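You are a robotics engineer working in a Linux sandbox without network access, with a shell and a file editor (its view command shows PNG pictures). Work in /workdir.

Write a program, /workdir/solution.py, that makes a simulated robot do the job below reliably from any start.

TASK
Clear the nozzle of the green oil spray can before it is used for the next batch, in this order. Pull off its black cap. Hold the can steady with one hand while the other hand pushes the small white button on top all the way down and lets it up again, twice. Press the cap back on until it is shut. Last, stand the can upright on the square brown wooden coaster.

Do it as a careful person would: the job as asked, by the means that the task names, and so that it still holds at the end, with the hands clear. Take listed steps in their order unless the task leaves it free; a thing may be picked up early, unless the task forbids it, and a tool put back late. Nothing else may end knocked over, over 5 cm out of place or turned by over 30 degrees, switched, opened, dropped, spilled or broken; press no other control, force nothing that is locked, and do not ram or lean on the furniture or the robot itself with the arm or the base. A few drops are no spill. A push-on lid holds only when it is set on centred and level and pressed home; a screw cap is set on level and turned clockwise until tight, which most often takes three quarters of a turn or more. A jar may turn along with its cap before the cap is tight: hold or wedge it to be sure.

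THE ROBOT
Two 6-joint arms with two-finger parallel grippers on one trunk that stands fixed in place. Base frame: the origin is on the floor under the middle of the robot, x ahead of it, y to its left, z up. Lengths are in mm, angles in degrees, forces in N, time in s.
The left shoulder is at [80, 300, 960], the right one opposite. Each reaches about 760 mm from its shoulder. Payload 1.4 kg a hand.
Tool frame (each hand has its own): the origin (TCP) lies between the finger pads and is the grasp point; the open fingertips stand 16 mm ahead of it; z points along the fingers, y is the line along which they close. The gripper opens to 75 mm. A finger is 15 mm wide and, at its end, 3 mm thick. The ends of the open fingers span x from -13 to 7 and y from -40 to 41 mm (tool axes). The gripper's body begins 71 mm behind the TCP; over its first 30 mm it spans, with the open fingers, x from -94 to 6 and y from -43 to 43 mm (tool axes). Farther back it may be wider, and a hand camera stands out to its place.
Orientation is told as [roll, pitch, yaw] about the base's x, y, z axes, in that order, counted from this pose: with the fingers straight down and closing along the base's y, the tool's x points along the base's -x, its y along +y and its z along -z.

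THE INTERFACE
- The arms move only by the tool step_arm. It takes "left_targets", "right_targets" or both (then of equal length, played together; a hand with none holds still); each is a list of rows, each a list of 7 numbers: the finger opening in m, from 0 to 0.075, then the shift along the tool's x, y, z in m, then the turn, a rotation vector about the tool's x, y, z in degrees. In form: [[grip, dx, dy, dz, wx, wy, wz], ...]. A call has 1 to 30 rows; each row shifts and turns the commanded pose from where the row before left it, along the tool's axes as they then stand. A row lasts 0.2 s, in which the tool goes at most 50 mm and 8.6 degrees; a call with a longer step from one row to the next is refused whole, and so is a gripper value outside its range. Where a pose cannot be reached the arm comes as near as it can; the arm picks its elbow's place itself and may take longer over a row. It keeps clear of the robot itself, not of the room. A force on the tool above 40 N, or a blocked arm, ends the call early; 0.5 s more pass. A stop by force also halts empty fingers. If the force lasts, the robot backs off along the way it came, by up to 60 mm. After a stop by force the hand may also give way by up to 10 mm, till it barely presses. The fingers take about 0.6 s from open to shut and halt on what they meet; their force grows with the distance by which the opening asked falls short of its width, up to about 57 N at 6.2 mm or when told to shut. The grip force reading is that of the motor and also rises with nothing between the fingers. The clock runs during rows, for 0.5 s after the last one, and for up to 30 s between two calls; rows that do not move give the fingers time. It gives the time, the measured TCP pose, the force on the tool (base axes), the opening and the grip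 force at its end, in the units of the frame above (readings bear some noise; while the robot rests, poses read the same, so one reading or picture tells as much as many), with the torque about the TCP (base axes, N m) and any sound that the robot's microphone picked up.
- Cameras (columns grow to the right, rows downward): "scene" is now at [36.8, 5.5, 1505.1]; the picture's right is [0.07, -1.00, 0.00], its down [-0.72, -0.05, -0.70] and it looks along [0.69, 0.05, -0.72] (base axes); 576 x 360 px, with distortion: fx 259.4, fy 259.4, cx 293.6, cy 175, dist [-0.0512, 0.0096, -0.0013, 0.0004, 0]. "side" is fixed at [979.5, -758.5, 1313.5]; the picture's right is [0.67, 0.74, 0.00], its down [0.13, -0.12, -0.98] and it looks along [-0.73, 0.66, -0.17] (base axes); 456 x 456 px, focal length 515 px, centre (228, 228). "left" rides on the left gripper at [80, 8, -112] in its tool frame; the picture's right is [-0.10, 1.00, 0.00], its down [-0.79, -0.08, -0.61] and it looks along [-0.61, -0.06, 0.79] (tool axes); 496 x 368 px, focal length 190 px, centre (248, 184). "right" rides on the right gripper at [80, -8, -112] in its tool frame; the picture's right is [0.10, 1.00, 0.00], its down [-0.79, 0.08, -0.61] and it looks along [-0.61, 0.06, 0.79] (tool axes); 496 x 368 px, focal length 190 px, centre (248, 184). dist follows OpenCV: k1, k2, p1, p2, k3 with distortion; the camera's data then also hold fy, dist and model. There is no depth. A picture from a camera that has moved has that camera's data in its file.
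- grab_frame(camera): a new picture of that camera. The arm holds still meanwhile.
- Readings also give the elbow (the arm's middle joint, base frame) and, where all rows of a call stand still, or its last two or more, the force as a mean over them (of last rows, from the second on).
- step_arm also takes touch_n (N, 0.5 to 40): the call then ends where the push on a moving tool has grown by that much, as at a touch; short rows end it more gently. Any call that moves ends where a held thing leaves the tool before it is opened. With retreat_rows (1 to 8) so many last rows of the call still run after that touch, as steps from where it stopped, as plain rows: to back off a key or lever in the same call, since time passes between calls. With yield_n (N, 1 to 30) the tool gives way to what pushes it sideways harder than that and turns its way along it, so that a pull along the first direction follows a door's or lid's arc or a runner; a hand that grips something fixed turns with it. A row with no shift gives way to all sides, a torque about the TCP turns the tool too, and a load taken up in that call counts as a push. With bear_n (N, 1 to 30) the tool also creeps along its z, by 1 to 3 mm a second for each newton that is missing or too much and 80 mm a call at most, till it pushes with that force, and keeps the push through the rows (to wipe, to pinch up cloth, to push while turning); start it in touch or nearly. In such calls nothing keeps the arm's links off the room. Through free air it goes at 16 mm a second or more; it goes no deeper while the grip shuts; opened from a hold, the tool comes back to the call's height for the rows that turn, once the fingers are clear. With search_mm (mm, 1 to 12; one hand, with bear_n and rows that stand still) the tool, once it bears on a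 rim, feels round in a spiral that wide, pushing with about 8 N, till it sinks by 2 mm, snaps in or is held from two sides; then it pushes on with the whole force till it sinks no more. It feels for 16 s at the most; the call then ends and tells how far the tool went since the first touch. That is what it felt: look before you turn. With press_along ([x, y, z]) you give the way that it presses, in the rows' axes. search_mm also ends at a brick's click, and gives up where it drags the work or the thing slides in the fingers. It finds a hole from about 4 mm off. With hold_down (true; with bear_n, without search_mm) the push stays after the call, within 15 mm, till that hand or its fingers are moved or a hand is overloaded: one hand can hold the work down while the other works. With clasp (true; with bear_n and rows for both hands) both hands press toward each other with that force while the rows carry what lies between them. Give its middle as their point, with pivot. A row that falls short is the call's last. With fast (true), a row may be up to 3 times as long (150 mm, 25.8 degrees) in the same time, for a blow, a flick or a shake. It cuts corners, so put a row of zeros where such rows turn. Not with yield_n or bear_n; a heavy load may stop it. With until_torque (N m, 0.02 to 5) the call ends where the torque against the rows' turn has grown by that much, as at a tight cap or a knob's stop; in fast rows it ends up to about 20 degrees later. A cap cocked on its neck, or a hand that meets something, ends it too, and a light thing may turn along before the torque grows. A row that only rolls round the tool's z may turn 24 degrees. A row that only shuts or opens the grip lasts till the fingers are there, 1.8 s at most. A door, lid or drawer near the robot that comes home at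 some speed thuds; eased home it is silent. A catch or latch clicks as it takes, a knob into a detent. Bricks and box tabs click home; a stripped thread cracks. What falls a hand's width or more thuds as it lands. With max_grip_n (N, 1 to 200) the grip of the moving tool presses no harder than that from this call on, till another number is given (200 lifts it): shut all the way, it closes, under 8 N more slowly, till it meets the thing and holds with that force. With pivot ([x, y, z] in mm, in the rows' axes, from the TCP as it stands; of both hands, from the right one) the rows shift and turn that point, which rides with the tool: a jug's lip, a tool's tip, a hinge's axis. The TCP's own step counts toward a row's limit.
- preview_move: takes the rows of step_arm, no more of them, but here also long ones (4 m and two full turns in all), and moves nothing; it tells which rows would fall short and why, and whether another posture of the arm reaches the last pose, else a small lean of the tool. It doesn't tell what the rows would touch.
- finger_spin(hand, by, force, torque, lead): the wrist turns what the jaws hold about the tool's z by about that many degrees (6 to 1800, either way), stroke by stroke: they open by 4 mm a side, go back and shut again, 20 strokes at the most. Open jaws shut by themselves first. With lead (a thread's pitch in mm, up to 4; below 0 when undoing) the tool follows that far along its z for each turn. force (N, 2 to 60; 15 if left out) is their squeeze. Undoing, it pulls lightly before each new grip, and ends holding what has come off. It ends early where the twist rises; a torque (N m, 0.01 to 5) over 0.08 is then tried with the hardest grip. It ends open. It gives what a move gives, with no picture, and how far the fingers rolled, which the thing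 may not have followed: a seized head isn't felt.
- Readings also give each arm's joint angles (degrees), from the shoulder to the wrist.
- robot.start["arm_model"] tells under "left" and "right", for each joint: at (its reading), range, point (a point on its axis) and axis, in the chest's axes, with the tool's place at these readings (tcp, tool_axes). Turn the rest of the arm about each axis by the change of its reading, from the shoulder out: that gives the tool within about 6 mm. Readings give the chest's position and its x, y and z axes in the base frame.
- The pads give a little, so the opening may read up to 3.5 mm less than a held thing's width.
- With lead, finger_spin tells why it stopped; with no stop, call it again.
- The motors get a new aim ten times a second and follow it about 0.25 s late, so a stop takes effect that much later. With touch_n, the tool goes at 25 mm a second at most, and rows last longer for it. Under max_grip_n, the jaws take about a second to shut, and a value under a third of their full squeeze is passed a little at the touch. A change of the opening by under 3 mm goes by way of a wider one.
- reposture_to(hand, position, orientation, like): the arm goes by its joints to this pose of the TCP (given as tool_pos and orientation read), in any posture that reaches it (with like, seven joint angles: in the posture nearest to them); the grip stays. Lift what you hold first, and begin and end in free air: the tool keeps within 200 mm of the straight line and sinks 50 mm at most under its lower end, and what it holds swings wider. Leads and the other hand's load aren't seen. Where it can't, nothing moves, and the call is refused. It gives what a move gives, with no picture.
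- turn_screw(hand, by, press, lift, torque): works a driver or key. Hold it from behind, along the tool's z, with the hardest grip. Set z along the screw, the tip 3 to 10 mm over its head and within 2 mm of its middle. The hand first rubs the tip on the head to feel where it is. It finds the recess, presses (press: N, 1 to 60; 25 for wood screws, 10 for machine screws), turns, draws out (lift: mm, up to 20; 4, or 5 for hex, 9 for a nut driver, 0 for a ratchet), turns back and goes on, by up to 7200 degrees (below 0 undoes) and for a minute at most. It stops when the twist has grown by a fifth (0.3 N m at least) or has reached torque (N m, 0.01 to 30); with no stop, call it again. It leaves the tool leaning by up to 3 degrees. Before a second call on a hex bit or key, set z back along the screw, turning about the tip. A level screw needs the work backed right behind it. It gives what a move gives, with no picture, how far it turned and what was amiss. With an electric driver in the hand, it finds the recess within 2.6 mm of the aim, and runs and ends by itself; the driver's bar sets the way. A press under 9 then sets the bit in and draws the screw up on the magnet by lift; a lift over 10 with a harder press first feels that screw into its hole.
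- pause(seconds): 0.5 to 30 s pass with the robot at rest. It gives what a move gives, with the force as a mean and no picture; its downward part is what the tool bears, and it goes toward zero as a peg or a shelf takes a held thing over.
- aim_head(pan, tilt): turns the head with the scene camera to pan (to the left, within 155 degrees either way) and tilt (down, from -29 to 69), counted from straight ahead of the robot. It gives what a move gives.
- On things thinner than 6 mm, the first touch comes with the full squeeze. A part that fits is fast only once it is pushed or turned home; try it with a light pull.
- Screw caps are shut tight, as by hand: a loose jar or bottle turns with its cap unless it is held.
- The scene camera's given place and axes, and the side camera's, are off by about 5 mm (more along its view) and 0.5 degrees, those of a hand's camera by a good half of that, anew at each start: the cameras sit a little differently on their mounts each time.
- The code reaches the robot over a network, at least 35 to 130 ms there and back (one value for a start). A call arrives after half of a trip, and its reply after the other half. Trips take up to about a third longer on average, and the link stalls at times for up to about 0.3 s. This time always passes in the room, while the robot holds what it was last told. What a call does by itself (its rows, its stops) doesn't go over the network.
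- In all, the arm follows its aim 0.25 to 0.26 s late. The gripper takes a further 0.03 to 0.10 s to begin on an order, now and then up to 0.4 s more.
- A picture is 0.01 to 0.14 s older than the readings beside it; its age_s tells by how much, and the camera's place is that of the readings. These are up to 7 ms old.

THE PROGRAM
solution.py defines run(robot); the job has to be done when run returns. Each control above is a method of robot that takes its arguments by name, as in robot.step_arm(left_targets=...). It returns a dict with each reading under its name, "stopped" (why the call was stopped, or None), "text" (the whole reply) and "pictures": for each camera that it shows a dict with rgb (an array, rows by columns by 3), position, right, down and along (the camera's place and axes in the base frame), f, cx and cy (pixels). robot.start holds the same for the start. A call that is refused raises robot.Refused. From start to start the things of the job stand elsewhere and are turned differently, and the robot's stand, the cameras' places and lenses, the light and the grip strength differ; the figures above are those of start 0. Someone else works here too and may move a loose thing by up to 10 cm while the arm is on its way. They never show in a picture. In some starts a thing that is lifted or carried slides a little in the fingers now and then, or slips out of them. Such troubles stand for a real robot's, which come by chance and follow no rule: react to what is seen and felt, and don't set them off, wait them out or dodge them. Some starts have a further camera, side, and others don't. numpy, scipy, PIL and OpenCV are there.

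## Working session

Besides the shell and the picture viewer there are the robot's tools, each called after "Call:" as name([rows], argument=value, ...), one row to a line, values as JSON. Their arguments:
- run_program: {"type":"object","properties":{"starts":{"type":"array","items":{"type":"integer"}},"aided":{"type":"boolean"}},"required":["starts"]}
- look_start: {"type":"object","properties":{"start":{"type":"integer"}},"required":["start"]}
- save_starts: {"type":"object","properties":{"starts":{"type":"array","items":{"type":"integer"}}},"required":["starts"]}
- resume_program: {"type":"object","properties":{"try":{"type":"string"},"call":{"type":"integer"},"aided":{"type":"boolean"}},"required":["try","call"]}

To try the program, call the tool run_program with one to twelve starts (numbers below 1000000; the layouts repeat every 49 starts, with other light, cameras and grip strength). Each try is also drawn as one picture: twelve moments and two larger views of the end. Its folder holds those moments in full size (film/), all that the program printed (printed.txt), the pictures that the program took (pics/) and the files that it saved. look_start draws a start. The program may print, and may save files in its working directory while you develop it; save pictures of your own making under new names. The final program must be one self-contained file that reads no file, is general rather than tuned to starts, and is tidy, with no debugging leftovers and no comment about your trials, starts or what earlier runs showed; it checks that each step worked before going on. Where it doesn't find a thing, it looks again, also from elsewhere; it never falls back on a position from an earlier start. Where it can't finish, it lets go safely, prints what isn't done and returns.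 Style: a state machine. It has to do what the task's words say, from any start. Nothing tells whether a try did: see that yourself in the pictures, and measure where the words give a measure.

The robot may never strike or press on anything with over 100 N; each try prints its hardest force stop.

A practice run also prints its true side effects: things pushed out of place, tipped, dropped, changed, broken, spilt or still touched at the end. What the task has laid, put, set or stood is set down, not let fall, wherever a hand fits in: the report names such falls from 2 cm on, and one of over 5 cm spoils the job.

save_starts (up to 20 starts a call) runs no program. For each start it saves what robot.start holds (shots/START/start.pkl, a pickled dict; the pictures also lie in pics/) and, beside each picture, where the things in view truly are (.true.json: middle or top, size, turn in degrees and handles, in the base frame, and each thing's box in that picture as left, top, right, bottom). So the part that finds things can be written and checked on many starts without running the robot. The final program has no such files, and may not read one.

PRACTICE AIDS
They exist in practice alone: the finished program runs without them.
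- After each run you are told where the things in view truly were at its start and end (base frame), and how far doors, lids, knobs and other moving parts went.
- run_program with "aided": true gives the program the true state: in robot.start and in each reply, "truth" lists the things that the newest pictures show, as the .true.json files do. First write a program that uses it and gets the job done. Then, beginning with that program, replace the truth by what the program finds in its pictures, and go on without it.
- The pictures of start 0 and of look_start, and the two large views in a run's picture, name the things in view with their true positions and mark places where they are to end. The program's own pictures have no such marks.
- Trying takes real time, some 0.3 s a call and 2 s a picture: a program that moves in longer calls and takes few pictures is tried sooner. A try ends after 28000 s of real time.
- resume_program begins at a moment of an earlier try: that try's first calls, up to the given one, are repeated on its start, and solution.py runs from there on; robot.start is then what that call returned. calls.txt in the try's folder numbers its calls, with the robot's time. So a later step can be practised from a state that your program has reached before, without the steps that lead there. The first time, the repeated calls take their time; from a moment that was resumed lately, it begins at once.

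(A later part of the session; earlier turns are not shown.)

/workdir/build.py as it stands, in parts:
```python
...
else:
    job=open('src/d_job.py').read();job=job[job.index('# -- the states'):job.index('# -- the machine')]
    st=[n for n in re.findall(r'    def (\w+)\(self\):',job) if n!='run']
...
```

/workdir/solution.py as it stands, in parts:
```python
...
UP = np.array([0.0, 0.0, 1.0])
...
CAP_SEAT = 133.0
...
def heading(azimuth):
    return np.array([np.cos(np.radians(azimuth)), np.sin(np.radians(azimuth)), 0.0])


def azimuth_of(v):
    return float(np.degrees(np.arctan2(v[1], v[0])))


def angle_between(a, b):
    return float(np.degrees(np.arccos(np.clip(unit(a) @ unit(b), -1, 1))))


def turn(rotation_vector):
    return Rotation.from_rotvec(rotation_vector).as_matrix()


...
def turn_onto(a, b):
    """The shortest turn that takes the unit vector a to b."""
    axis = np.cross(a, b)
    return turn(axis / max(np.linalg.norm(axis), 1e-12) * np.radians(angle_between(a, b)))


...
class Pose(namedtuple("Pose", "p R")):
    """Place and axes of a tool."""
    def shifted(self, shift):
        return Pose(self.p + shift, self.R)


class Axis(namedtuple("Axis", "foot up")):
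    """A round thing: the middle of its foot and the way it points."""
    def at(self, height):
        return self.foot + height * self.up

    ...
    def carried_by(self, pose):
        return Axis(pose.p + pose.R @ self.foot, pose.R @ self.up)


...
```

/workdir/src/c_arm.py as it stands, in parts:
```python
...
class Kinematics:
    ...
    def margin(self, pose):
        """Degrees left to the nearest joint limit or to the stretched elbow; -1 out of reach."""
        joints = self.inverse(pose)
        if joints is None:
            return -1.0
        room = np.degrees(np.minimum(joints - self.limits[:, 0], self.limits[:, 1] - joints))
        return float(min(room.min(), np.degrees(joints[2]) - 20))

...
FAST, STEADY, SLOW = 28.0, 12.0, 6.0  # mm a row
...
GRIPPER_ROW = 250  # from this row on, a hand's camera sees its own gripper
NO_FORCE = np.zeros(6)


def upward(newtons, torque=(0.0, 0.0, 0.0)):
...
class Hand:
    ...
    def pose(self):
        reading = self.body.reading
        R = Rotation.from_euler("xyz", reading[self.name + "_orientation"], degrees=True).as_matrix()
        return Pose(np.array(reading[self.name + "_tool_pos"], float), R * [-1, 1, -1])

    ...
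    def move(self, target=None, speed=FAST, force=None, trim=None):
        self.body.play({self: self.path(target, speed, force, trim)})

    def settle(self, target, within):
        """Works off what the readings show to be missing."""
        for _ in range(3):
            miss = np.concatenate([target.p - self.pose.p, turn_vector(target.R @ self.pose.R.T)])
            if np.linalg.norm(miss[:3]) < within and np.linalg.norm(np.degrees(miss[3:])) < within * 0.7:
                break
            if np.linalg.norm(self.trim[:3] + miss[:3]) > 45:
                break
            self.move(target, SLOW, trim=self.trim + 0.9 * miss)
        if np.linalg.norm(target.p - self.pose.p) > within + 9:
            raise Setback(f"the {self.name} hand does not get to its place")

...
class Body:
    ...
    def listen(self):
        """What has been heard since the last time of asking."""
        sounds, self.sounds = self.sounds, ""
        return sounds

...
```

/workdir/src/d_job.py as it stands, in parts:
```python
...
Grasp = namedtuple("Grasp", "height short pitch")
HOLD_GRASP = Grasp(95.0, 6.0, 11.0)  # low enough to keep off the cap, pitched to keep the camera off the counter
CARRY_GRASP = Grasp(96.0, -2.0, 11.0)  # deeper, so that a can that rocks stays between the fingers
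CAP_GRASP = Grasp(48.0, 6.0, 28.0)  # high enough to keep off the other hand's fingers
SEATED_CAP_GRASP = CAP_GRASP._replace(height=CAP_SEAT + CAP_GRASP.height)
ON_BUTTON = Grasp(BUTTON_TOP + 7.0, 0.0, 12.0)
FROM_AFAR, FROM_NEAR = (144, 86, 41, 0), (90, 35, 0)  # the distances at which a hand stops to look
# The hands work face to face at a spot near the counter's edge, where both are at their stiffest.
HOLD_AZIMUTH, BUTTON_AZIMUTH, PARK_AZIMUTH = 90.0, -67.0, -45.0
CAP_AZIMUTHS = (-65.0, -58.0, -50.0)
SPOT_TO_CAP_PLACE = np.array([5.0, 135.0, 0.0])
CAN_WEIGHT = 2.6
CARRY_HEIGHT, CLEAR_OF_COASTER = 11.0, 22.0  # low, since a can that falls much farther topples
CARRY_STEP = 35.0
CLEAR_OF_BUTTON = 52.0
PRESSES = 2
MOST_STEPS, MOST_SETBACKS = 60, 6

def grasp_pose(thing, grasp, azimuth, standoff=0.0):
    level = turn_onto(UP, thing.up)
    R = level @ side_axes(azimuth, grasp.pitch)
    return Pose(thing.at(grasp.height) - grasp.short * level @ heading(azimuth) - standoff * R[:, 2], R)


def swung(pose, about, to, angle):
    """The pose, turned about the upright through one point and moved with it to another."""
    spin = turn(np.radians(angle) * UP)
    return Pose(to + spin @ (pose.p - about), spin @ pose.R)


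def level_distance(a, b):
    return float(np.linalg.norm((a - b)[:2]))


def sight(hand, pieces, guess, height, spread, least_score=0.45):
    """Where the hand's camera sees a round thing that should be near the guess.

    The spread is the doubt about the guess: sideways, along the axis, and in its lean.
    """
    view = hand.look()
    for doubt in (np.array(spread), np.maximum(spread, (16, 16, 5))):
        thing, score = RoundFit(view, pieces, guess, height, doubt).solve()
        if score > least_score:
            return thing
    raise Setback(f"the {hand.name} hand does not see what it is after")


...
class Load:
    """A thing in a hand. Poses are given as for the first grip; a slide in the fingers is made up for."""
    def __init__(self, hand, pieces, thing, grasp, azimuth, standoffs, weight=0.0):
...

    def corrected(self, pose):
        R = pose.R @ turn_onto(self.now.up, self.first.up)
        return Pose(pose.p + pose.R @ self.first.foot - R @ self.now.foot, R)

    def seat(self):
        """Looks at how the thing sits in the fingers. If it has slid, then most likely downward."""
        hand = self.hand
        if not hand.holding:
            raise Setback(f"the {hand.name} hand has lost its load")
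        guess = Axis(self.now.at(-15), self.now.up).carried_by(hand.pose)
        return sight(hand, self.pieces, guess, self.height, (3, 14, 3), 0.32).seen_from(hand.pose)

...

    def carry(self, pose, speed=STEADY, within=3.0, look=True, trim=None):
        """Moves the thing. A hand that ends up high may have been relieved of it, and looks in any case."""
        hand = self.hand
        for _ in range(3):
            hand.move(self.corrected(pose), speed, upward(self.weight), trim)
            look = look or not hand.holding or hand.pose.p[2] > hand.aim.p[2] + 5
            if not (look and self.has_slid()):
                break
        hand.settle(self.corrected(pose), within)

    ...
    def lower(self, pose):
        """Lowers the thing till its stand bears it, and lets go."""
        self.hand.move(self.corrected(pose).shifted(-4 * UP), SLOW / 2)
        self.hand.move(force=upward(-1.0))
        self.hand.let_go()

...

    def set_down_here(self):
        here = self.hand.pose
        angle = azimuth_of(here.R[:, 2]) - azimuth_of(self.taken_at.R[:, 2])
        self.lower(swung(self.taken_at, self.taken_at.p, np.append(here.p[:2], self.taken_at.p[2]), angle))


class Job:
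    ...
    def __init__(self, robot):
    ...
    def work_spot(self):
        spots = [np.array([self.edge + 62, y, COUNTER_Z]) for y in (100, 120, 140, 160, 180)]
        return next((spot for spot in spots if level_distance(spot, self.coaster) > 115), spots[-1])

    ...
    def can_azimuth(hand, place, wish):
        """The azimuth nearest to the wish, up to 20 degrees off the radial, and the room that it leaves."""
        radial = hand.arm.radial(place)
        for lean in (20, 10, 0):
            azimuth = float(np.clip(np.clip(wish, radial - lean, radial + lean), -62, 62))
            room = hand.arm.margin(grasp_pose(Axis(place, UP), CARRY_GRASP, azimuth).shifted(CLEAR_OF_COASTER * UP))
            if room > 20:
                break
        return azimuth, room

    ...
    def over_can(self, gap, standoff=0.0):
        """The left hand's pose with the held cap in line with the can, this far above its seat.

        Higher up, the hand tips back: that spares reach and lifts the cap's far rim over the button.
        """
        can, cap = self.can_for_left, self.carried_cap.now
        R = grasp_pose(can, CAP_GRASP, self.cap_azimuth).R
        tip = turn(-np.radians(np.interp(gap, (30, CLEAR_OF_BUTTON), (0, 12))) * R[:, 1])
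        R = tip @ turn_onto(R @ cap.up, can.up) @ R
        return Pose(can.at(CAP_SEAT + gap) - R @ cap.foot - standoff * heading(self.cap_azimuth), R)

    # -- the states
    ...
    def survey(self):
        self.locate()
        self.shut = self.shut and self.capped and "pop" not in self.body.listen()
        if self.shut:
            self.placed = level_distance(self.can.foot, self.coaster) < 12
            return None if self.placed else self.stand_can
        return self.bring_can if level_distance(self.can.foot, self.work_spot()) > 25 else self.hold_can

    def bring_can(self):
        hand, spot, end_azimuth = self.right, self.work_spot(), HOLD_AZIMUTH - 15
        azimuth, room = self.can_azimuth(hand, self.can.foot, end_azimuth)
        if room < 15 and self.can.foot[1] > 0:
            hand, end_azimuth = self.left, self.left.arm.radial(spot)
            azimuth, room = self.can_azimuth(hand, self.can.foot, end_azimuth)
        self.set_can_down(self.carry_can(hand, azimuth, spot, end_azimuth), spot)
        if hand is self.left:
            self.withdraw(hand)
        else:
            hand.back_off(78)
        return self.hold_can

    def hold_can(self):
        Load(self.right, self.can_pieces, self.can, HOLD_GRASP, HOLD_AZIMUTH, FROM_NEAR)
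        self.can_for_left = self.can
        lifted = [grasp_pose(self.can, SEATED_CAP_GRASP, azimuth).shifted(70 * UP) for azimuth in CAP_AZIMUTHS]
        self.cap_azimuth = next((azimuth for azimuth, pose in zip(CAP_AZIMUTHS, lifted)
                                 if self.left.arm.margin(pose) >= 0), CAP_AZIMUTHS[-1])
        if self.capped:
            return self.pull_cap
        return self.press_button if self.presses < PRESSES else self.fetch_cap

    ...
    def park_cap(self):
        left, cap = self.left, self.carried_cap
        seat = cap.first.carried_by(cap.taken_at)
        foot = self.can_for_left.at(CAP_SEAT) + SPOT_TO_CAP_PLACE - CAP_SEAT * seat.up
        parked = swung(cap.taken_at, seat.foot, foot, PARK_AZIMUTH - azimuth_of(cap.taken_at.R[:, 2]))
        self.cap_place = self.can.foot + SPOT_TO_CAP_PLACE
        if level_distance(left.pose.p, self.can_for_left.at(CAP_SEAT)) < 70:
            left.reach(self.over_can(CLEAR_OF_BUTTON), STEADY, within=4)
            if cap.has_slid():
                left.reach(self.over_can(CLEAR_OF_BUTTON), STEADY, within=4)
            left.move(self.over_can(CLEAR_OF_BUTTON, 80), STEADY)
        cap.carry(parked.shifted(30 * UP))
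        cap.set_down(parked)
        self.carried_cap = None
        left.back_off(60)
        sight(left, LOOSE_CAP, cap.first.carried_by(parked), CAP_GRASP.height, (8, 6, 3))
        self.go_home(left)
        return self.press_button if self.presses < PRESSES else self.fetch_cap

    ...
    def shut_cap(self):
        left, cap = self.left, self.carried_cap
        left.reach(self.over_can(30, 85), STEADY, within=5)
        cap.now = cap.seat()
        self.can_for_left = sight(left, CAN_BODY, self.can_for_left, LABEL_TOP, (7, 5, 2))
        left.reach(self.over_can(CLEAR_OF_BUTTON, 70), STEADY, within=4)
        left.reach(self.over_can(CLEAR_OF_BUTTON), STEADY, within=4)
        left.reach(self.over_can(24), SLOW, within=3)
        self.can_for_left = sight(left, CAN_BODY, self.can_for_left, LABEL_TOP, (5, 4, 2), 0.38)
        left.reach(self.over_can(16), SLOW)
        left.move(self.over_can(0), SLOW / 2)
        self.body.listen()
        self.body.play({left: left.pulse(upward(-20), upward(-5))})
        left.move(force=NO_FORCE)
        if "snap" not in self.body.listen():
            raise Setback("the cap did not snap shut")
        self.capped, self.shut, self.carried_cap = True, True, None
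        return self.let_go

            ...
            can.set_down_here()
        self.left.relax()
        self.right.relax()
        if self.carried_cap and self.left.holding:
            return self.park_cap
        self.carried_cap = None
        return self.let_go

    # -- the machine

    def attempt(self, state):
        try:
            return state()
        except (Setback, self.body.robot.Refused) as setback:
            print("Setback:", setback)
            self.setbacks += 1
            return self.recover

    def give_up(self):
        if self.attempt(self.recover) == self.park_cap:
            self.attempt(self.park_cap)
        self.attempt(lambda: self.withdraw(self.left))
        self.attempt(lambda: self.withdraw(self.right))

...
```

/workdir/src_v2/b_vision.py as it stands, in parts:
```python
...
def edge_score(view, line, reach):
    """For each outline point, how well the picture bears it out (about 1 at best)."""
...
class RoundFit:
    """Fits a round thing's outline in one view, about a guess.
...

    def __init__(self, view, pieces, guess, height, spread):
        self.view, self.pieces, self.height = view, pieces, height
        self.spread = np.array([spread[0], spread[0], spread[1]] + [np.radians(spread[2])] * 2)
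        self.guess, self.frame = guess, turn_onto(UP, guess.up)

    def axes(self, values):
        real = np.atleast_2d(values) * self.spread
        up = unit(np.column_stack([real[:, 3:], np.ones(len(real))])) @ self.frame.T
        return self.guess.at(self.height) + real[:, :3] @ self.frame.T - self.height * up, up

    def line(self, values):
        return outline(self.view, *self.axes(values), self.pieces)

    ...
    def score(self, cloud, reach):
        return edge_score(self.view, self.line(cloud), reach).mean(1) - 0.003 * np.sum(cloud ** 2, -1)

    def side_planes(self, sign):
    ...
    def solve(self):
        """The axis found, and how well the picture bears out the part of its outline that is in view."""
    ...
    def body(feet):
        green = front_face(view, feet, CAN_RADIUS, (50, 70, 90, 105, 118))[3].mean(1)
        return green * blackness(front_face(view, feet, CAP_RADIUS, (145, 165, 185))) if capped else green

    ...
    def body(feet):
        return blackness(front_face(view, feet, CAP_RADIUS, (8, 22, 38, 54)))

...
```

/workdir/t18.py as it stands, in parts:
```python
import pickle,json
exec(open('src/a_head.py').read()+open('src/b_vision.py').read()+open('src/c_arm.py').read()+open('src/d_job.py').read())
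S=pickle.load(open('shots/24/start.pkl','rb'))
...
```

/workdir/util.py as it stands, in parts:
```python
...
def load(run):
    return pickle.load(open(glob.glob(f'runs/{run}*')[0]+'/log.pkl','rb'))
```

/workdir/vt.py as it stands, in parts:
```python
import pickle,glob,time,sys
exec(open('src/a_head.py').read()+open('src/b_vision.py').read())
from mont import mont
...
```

```bash
cd /workdir && cp -r src src_v3 && cat > t42.py <<'EOF'
import pickle,sys,glob,numpy as np,collections
np.set_printoptions(precision=1,suppress=True,linewidth=200)
V=[]
for pat in sys.argv[1:]:
  for f in sorted(glob.glob(f'runs/{pat}_*/log.pkl')):
    for e in pickle.load(open(f,'rb')):
        if e[0]=='fit' and abs(e[3]['spread'][2]-14)>0.1 or e[0]=='fit' and e[3]['spread'][0]==14:
            d=e[3];a=np.degrees(np.arccos(d['out'][1][2]));V.append(a)
            if a>8: print(f[5:-8],e[1],d['state'],round(a,1),round(d['q'],2),d['spread'][[0,2]],e[4]['oil spray can']['tilt'],e[4]['spray can cap']['tilt'])
print(len(V),np.percentile(V,[50,90,99]))
EOF
python t42.py '02[6-9]' '03*' '04*' | tail -50
```

```text
028_start128 79 park_cap 9.9 0.59 [ 3. 11.] 1 12
029_start129 192 stand_can 9.3 0.57 [14. 14.] 0 0
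029_start129 251 stand_can 8.3 0.57 [14. 14.] 0 0
029_start129 314 stand_can 11.0 0.57 [16. 16.] 0 0
029_start129 322 stand_can 9.2 0.54 [5. 3.] 0 0
029_start129 325 stand_can 9.9 0.61 [5. 3.] 0 0
029_start131 73 pull_cap 8.6 0.27 [14. 14.] 0 0
029_start131 183 stand_can 8.2 0.72 [8. 5.] 0 0
029_start133 144 fetch_cap 12.5 0.21 [14. 14.] 0 0
030_start134 62 pull_cap 8.3 0.66 [14. 14.] 0 0
030_start139 42 hold_can 12.8 0.42 [16. 16.] 0 0
030_start140 71 pull_cap 10.8 0.57 [14. 14.] 1 1
030_start140 144 fetch_cap 12.5 0.21 [14. 14.] 1 0
030_start140 144 fetch_cap 12.9 0.2 [16. 16.] 1 0
030_start141 70 pull_cap 10.7 0.3 [16. 16.] 0 0
030_start141 194 fetch_cap 11.2 0.33 [14. 14.] 0 0
030_start141 194 fetch_cap 11.2 0.33 [16. 16.] 0 0
030_start142 6 bring_can 13.8 0.45 [14. 14.] 0 0
030_start142 6 bring_can 14.5 0.44 [16. 16.] 0 0
032_start308 67 pull_cap 8.8 0.61 [14. 14.] 1 1
039_start118 66 pull_cap 8.6 0.63 [14. 14.] 0 0
039_start123 6 bring_can 9.4 0.68 [14. 14.] 0 0
039_start123 45 hold_can 9.4 0.62 [14. 14.] 0 0
039_start123 49 hold_can 9.6 0.59 [8. 5.] 0 0
039_start123 53 hold_can 9.4 0.5 [5. 3.] 0 0
039_start123 58 hold_can 9.3 0.5 [5. 3.] 0 0
039_start123 201 stand_can 9.3 0.55 [5. 3.] 0 0
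039_start123 205 stand_can 9.5 0.57 [5. 3.] 0 0
039_start123 248 stand_can 9.8 0.59 [14. 14.] 0 0
039_start123 250 stand_can 8.2 0.58 [8. 5.] 0 0
039_start123 254 stand_can 8.9 0.57 [8. 5.] 0 0
039_start123 257 stand_can 9.3 0.5 [5. 3.] 0 0
039_start123 262 stand_can 10.2 0.58 [5. 3.] 0 0
040_start315 178 stand_can 20.1 0.31 [16. 16.] 19 17
042_start304 7 bring_can 9.8 0.63 [14. 14.] 0 0
045_start400 54 pull_cap 21.8 0.61 [14. 14.] 0 0
045_start400 58 pull_cap 25.5 0.47 [8. 5.] 0 0
045_start400 63 pull_cap 24.7 0.34 [5. 3.] 0 0
045_start400 63 pull_cap 18.1 0.4 [16. 16.] 0 0
045_start400 87 pull_cap 11.7 0.56 [14. 14.] 1 1
045_start401 99 bring_can 11.9 0.64 [14. 14.] 0 0
045_start401 104 bring_can 9.6 0.6 [8. 5.] 0 0
045_start401 117 bring_can 11.4 0.64 [14. 14.] 0 0
045_start401 122 bring_can 9.3 0.6 [8. 5.] 0 0
045_start406 58 pull_cap 8.5 0.65 [14. 14.] 0 0
045_start411 64 pull_cap 15.4 0.62 [14. 14.] 2 16
045_start411 68 pull_cap 17.9 0.45 [8. 5.] 2 16
045_start411 70 pull_cap 17.9 0.45 [5. 3.] 2 16
045_start411 70 pull_cap 17.8 0.45 [16. 16.] 2 16
2137 [ 2.9  6.6 12.5]
```

```bash
cd /workdir && python - <<'EOF'
import re
def sub(path, old, new, count=1):
    s=open(path).read()
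    assert s.count(old)>=1,(path,old)
    assert count!=1 or s.count(old)==1,(path,old,s.count(old))
    open(path,'w').write(s.replace(old,new))
V,A,J='src/b_vision.py','src/c_arm.py','src/d_job.py'
sub(V,'''    def __init__(self, view, pieces, guess, height, spread):
        self.view, self.pieces, self.height = view, pieces, height
''','''    def __init__(self, view, pieces, guess, height, spread, most_lean):
        self.view, self.pieces, self.height, self.most_lean = view, pieces, height, most_lean
''')
sub(V,'''        return edge_score(self.view, self.line(cloud), reach).mean(1) - 0.003 * np.sum(cloud ** 2, -1)
''','''        too_steep = self.axes(cloud)[1][:, 2] < np.cos(np.radians(self.most_lean))
        return edge_score(self.view, self.line(cloud), reach).mean(1) - 0.003 * np.sum(cloud ** 2, -1) - too_steep
''')
sub(A,'''NO_FORCE = np.zeros(6)
''','''NO_FORCE = np.zeros(6)
MOST_TRIM = np.array([8.0, 8.0, 20.0, *np.radians([2.5, 2.5, 2.5])])  # enough for sag and friction, too little to shove
''')
sub(A,'''            if np.linalg.norm(self.trim[:3] + miss[:3]) > 45:
                break
            self.move(target, SLOW, trim=self.trim + 0.9 * miss)
''','''            self.move(target, SLOW, trim=np.clip(self.trim + 0.9 * miss, -MOST_TRIM, MOST_TRIM))
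''')
sub(J,'''HOLD_GRASP = Grasp(95.0, 6.0, 11.0)  # low enough to keep off the cap, pitched to keep the camera off the counter
CARRY_GRASP = Grasp(96.0, -2.0, 11.0)  # deeper, so that a can that rocks stays between the fingers
CAP_GRASP = Grasp(48.0, 6.0, 28.0)  # high enough to keep off the other hand's fingers
''','''HOLD_GRASP = Grasp(96.0, 7.0, 10.0)  # low enough to keep off the cap, pitched to keep the camera off the counter
CARRY_GRASP = Grasp(90.0, 0.0, 13.0)  # deeper, so that a can that rocks stays between the fingers
CAP_GRASP = Grasp(48.0, 7.0, 28.0)  # high enough to keep off the other hand's fingers
''')
sub(J,'''HOLD_AZIMUTH, BUTTON_AZIMUTH, PARK_AZIMUTH = 90.0, -67.0, -45.0
CAP_AZIMUTHS = (-65.0, -58.0, -50.0)
''','''BRING_AZIMUTH, BUTTON_AZIMUTH, PARK_AZIMUTH = 75.0, -67.0, -45.0
HOLD_AZIMUTHS, CAP_AZIMUTHS = (100.0, 97.0, 94.0, 90.0), (-65.0, -61.0, -57.0, -53.0, -50.0)  # the best first
''')
sub(J,'''CLEAR_OF_BUTTON = 52.0
''','''CLEAR_OF_BUTTON = 52.0
PAST_SEAT = 1.5  # a cap set on short of the middle cocks toward the hand
''')
sub(J,'''def sight(hand, pieces, guess, height, spread, least_score=0.45):''','''def first_in_reach(hand, azimuths, pose_for, room):
    """The first of the azimuths whose pose leaves the joints this much room, or else the last."""
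    return next((azimuth for azimuth in azimuths if hand.arm.margin(pose_for(azimuth)) >= room), azimuths[-1])


def sight(hand, pieces, guess, height, spread, least_score=0.45, most_lean=13):''')
sub(J,"RoundFit(view, pieces, guess, height, doubt).solve()","RoundFit(view, pieces, guess, height, doubt, most_lean).solve()")
sub(J,"(3, 14, 3), 0.32).seen_from","(3, 14, 3), 0.32, 45).seen_from")
sub(J,'''    def carry(self, pose,''','''    def measure_foot(self):
        """Looks where the foot lies in the hand. Its lean is better known from how it stood, unless it has turned."""
        seen = self.seat()
        self.now = seen if angle_between(seen.up, self.now.up) > 8 else Axis(seen.foot, self.now.up)

    def carry(self, pose,''')
sub(J,'''            room = hand.arm.margin(grasp_pose(Axis(place, UP), CARRY_GRASP, azimuth).shifted(CLEAR_OF_COASTER * UP))
''','''            a_little_beyond = grasp_pose(Axis(place + CLEAR_OF_COASTER * UP, UP), CARRY_GRASP, azimuth, -20)
            room = hand.arm.margin(a_little_beyond)
''')
sub(J,'''        """The left hand's pose with the held cap in line with the can, this far above its seat.

        Higher up, the hand tips back: that spares reach and lifts the cap's far rim over the button.
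        """
        can, cap = self.can_for_left, self.carried_cap.now
        R = grasp_pose(can, CAP_GRASP, self.cap_azimuth).R
        tip = turn(-np.radians(np.interp(gap, (30, CLEAR_OF_BUTTON), (0, 12))) * R[:, 1])
        R = tip @ turn_onto(R @ cap.up, can.up) @ R
        return Pose(can.at(CAP_SEAT + gap) - R @ cap.foot - standoff * heading(self.cap_azimuth), R)
''','''        """The left hand's pose with the held cap as upright as it was taken, this far above its seat.

        Higher up, the hand tips back: that spares reach and lifts the cap's far rim over the button.
        """
        cap, ahead = self.carried_cap, heading(self.cap_azimuth)
        level = cap.corrected(cap.facing(self.cap_azimuth, cap.taken_at.p)).R
        R = turn(np.radians(np.interp(gap, (30, CLEAR_OF_BUTTON), (0, 12))) * np.cross(ahead, UP)) @ level
        return Pose(self.can_for_left.at(CAP_SEAT + gap) - R @ cap.now.foot + (PAST_SEAT - standoff) * ahead, R)

    def parking(self):
        """The left hand's pose with the held cap standing on the counter beside the can."""
        cap = self.carried_cap
        seat = cap.first.carried_by(cap.taken_at)
        foot = self.can_for_left.at(CAP_SEAT) + SPOT_TO_CAP_PLACE - CAP_SEAT * seat.up
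        return swung(cap.taken_at, seat.foot, foot, PARK_AZIMUTH - azimuth_of(cap.taken_at.R[:, 2]))

    def left_is_over_can(self):
        return level_distance(self.left.pose.p, self.can_for_left.at(CAP_SEAT)) < 70
''')
sub(J,'''    def set_down_here(self):
        here = self.hand.pose
        angle = azimuth_of(here.R[:, 2]) - azimuth_of(self.taken_at.R[:, 2])
        self.lower(swung(self.taken_at, self.taken_at.p, np.append(here.p[:2], self.taken_at.p[2]), angle))
''','''    def set_down_here(self):
        here = self.hand.pose
        self.lower(self.facing(azimuth_of(here.R[:, 2]), np.append(here.p[:2], self.taken_at.p[2])))
''')
sub(J,'''    def corrected(self, pose):''','''    def facing(self, azimuth, place):
        """The hand at a place, turned to an azimuth, with the thing as upright as it stood."""
        return swung(self.taken_at, self.taken_at.p, place, azimuth - azimuth_of(self.taken_at.R[:, 2]))

    def corrected(self, pose):''')
sub(J,'''        self.shut = self.shut and self.capped and "pop" not in self.body.listen()
''','''        sounds = self.body.listen()
        self.shut = self.shut and self.capped and sounds.rfind("pop") <= sounds.rfind("snap")
''')
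sub(J,"self.right, self.work_spot(), HOLD_AZIMUTH - 15","self.right, self.work_spot(), BRING_AZIMUTH")
sub(J,'''        Load(self.right, self.can_pieces, self.can, HOLD_GRASP, HOLD_AZIMUTH, FROM_NEAR)
        self.can_for_left = self.can
        lifted = [grasp_pose(self.can, SEATED_CAP_GRASP, azimuth).shifted(70 * UP) for azimuth in CAP_AZIMUTHS]
        self.cap_azimuth = next((azimuth for azimuth, pose in zip(CAP_AZIMUTHS, lifted)
                                 if self.left.arm.margin(pose) >= 0), CAP_AZIMUTHS[-1])
''','''        can = self.can_for_left = self.can
        self.cap_azimuth = first_in_reach(
            self.left, CAP_AZIMUTHS, lambda azimuth: grasp_pose(can, SEATED_CAP_GRASP, azimuth).shifted(70 * UP), 0)
        hold_azimuth = first_in_reach(
            self.right, HOLD_AZIMUTHS, lambda azimuth: grasp_pose(can, HOLD_GRASP, azimuth, FROM_NEAR[0]), 13)
        Load(self.right, self.can_pieces, can, HOLD_GRASP, hold_azimuth, FROM_NEAR)
''')
sub(J,'''        left, cap = self.left, self.carried_cap
        seat = cap.first.carried_by(cap.taken_at)
        foot = self.can_for_left.at(CAP_SEAT) + SPOT_TO_CAP_PLACE - CAP_SEAT * seat.up
        parked = swung(cap.taken_at, seat.foot, foot, PARK_AZIMUTH - azimuth_of(cap.taken_at.R[:, 2]))
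        self.cap_place = self.can.foot + SPOT_TO_CAP_PLACE
        if level_distance(left.pose.p, self.can_for_left.at(CAP_SEAT)) < 70:
''','''        left, cap, parked = self.left, self.carried_cap, self.parking()
        self.cap_place = self.can.foot + SPOT_TO_CAP_PLACE
        if self.left_is_over_can():
''')
sub(J,"        cap.now = cap.seat()\n","        cap.measure_foot()\n")
sub(J,'''    # -- the machine
''','''    def leave_cap(self):
        """The last resort with the cap in hand: sets it down beside the can by feel alone."""
        if self.left_is_over_can():
            self.left.move(self.over_can(CLEAR_OF_BUTTON), STEADY)
            self.left.move(self.over_can(CLEAR_OF_BUTTON, 80), STEADY)
        self.left.move(self.carried_cap.corrected(self.parking()).shifted(25 * UP), STEADY)
        self.carried_cap.lower(self.parking())

    # -- the machine
''')
sub(J,'''            self.attempt(self.park_cap)
''','''            self.attempt(self.leave_cap)
''')
EOF
cat build.py; python build.py; awk 'length>120' solution.py | head; grep -n "RoundFit(" vt.py t3*.py | head -5
```

```text
import sys,re
parts=''.join(open(f'src/{n}.py').read() for n in('a_head','b_vision','c_arm','d_job'))
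if len(sys.argv)>1 and sys.argv[1]=='final': open('solution.py','w').write(parts)
elif len(sys.argv)>1: open('solution.py','w').write(parts+open(sys.argv[1]).read())
else:
    job=open('src/d_job.py').read();job=job[job.index('# -- the states'):job.index('# -- the machine')]
    st=[n for n in re.findall(r'    def (\w+)\(self\):',job) if n!='run']
    open('solution.py','w').write(parts+f'\n_STATES={st}\n'+open('src/z_dev.py').read())
_STATES=['get_ready', 'survey', 'bring_can', 'hold_can', 'pull_cap', 'park_cap', 'press_button', 'fetch_cap', 'shut_cap', 'let_go', 'stand_can', 'recover', 'leave_cap']
            n = [l for l in r['text'].split('\n') if not l.startswith(('left_', 'right_', 'chest', 'head', 't:', 'left joints', 'right joints')) and l.strip()]
            _LOG.append(('call', s.n, name, {k: v for k, v in r.items() if k not in ('pictures', 'text', 'arm_model')}, dict(_T)))
    return ' '.join(f"{k[-6:]}{[int(v) for v in _T[k]['centre']]}t{_T[k].get('tilt')}" for k in ('oil spray can', 'spray can cap', 'wooden coaster') if k in _T)
        _LOG.append(('fit', spy.n, spy.pic, dict(pieces=self.pieces, guess=tuple(self.guess), height=self.height, spread=self.spread, out=tuple(a), q=q, state=st[0], last={k: v for k, v in spy.last.items() if k not in ('pictures', 'text', 'arm_model')}), dict(_T)))
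        _p(f'  #{spy.n} fit', spy.pic[0], a.at(self.height), 'd', a.at(self.height) - self.guess.at(self.height), 'lean', np.degrees(a.up[:2]), f'q {q:.2f}')
            for h in rows: _LOG.append(('move', spy.n, h.name, dict(aim=tuple(h.aim), pose=tuple(h.pose), force=h.force, trim=h.trim, state=st[0], w=h.width), dict(_T)))
        if r: _p('  SLID', self.now.at(self.height) - old.at(self.height), angle_between(self.now.up, old.up)); print(f'#{spy.n} slid {(self.now.at(self.height) - old.at(self.height))[0]:.0f}', end='; ')
vt.py:29:    f=RoundFit(View(p),pieces or d['pieces'],Axis(*d['guess']),d['height'],(d['spread'][0],d['spread'][2],np.degrees(d['spread'][3])));return f
```

Call:
run_program(starts=[400,401,406,407,411,308,126,123], aided=true)

```text
start 400: the program ran to its end; ended at 284 s after 227 calls; force stops 0; side effects: none; picture: runs/046_start400/film.png
truly, at the start (base frame, mm): oil spray can middle [595.0, 150.0, 1016.0], turned -14.0 degrees; wooden coaster middle [660.0, -148.0, 944.0], turned 46.0 degrees; spray can cap middle [595.0, 150.0, 1104.0], turned -14.0 degrees; right baking cupboard door middle [518.0, -346.0, 525.0], turned to 0.0 degrees (shut 0.0, open 108.0)
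truly, at the end (base frame, mm): oil spray can middle [657.0, -148.0, 1025.0], turned -14.0 degrees; wooden coaster middle [660.0, -148.0, 944.0], turned 46.0 degrees; spray can cap middle [657.0, -148.0, 1113.0], turned -13.0 degrees
truly, parts that move: right baking cupboard door turns from 0 (shut) to 108 (open) degrees: 0 at the start, 0 to 0 on the way, 0 at the end; spray button slides from 0 (shut) to 3 (open) mm: -0 at the start, -0 to 2.1 on the way, -0 at the end; kitchen scale tare button slides from 0 (shut) to 2 (open) mm: -0 at the start, -0 to -0 on the way, -0 at the end
Done.

start 401: the program ran to its end; ended at 285 s after 234 calls; force stops 0; side effects: none; picture: runs/046_start401/film.png
truly, at the start (base frame, mm): oil spray can middle [673.0, 70.0, 1016.0], turned -31.0 degrees; wooden coaster middle [546.0, -200.0, 944.0], turned 68.0 degrees; right baking cupboard door middle [518.0, -346.0, 525.0], turned to 0.0 degrees (shut 0.0, open 108.0)
truly, at the end (base frame, mm): oil spray can middle [543.0, -198.0, 1025.0], turned -33.0 degrees; wooden coaster middle [546.0, -200.0, 944.0], turned 68.0 degrees; spray can cap middle [543.0, -198.0, 1113.0], turned -36.0 degrees
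truly, parts that move: right baking cupboard door turns from 0 (shut) to 108 (open) degrees: 0 at the start, 0 to 0 on the way, 0 at the end; spray button slides from 0 (shut) to 3 (open) mm: -0 at the start, -0 to 2 on the way, -0 at the end
#33 slid 12; Done.

start 406: the program ran to its end; ended at 264 s after 209 calls; force stops 0; side effects: none; picture: runs/046_start406/film.png
truly, at the start (base frame, mm): oil spray can middle [463.0, -78.0, 1016.0], turned 51.0 degrees; wooden coaster middle [430.0, -198.0, 944.0], turned -8.0 degrees; spray can cap middle [463.0, -78.0, 1104.0], turned 51.0 degrees
truly, at the end (base frame, mm): oil spray can middle [423.0, -200.0, 1025.0], turned 76.0 degrees; wooden coaster middle [430.0, -198.0, 944.0], turned -8.0 degrees; spray can cap middle [423.0, -200.0, 1113.0], turned 74.0 degrees; measuring jug middle [715.0, -540.0, 1012.0], turned -70.0 degrees
truly, parts that move: spray button slides from 0 (shut) to 3 (open) mm: -0 at the start, -0 to 2.4 on the way, -0 at the end; top drawer slides from 0 (shut) to 615 (open) mm: 0 at the start, 0 to 0 on the way, 0 at the end
Done.

start 407: the program ran to its end; ended at 255 s after 208 calls; force stops 0; side effects: none; picture: runs/046_start407/film.png
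truly, at the start (base frame, mm): oil spray can middle [518.0, 116.0, 1016.0], turned 172.0 degrees; wooden coaster middle [484.0, -122.0, 944.0], turned -9.0 degrees; spray can cap middle [518.0, 116.0, 1104.0], turned 172.0 degrees; right baking cupboard door middle [468.0, -446.0, 525.0], turned to 0.0 degrees (shut 0.0, open 108.0)
truly, at the end (base frame, mm): oil spray can middle [486.0, -129.0, 1025.0], turned -176.0 degrees; wooden coaster middle [484.0, -122.0, 944.0], turned -10.0 degrees; spray can cap middle [486.0, -129.0, 1113.0], turned -174.0 degrees
truly, parts that move: right baking cupboard door turns from 0 (shut) to 108 (open) degrees: 0 at the start, 0 to 0 on the way, 0 at the end; spray button slides from 0 (shut) to 3 (open) mm: -0 at the start, -0 to 2.8 on the way, -0 at the end; top drawer slides from 0 (shut) to 615 (open) mm: 0 at the start, 0 to 0 on the way, 0 at the end
Done.

start 411: the program ran to its end; ended at 265 s after 213 calls; force stops 0; side effects: none; picture: runs/046_start411/film.png
truly, at the start (base frame, mm): oil spray can middle [563.0, 194.0, 1016.0], turned -82.0 degrees; wooden coaster middle [476.0, -182.0, 944.0], turned -11.0 degrees; spray can cap middle [563.0, 194.0, 1104.0], turned -82.0 degrees
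truly, at the end (base frame, mm): oil spray can middle [470.0, -182.0, 1025.0], turned -82.0 degrees; wooden coaster middle [476.0, -182.0, 944.0], turned -11.0 degrees; spray can cap middle [470.0, -182.0, 1113.0], turned -91.0 degrees; measuring jug middle [715.0, -440.0, 1012.0], turned -70.0 degrees
truly, parts that move: spray button slides from 0 (shut) to 3 (open) mm: -0 at the start, -0 to 2.6 on the way, -0 at the end
Done.

start 308: the program ran to its end; ended at 248 s after 198 calls; force stops 0; side effects: none; picture: runs/046_start308/film.png
truly, at the start (base frame, mm): oil spray can middle [463.0, -78.0, 1016.0], turned 51.0 degrees; wooden coaster middle [430.0, -198.0, 944.0], turned -8.0 degrees; spray can cap middle [463.0, -78.0, 1104.0], turned 51.0 degrees
truly, at the end (base frame, mm): oil spray can middle [426.0, -202.0, 1025.0], turned 78.0 degrees; wooden coaster middle [430.0, -198.0, 944.0], turned -8.0 degrees; spray can cap middle [426.0, -202.0, 1113.0], turned 77.0 degrees; measuring jug middle [715.0, -540.0, 1012.0], turned -70.0 degrees
truly, parts that move: spray button slides from 0 (shut) to 3 (open) mm: -0 at the start, -0 to 3 on the way, -0 at the end; top drawer slides from 0 (shut) to 615 (open) mm: 0 at the start, 0 to 0 on the way, 0 at the end
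Done.

start 126: the program ran to its end; ended at 261 s after 206 calls; force stops 0; side effects: none; picture: runs/046_start126/film.png
truly, at the start (base frame, mm): oil spray can middle [445.0, -5.0, 1016.0], turned -178.0 degrees; wooden coaster middle [572.0, -274.0, 944.0], turned -129.0 degrees; spray can cap middle [445.0, -5.0, 1104.0], turned -178.0 degrees
truly, at the end (base frame, mm): oil spray can middle [571.0, -272.0, 1025.0], turned -166.0 degrees; wooden coaster middle [572.0, -274.0, 944.0], turned -129.0 degrees; spray can cap middle [571.0, -272.0, 1113.0], turned -169.0 degrees; measuring jug middle [715.0, -490.0, 1012.0], turned -70.0 degrees
truly, parts that move: spray button slides from 0 (shut) to 3 (open) mm: -0 at the start, -0 to 2.9 on the way, -0 at the end; kitchen scale tare button slides from 0 (shut) to 2 (open) mm: -0 at the start, -0 to -0 on the way, -0 at the end; electric kettle lid turns from 0 (shut) to 82 (open) degrees: -0 at the start, -0 to -0 on the way, -0 at the end
Done.

start 123: the program ran to its end; ended at 300 s after 254 calls; force stops 0; side effects: none; picture: runs/046_start123/film.png
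truly, at the start (base frame, mm): oil spray can middle [553.0, -64.0, 1016.0], turned -51.0 degrees; wooden coaster middle [482.0, -274.0, 944.0], turned -151.0 degrees
truly, at the end (base frame, mm): oil spray can middle [478.0, -274.0, 1025.0], turned -30.0 degrees; wooden coaster middle [482.0, -274.0, 944.0], turned -151.0 degrees; spray can cap middle [478.0, -274.0, 1113.0], turned -30.0 degrees
truly, parts that move: kitchen scale tare button slides from 0 (shut) to 2 (open) mm: -0 at the start, -0 to -0 on the way, -0 at the end; spray button slides from 0 (shut) to 3 (open) mm: -0 at the start, -0 to 2.8 on the way, -0 at the end; top drawer slides from 0 (shut) to 615 (open) mm: 0 at the start, 0 to 0 on the way, 0 at the end
#34 slid 12; #36 slid 18; #190 slid 16; #202 slid -12; #244 stand_can Setback: the right hand does not see what it is after
Done.
```

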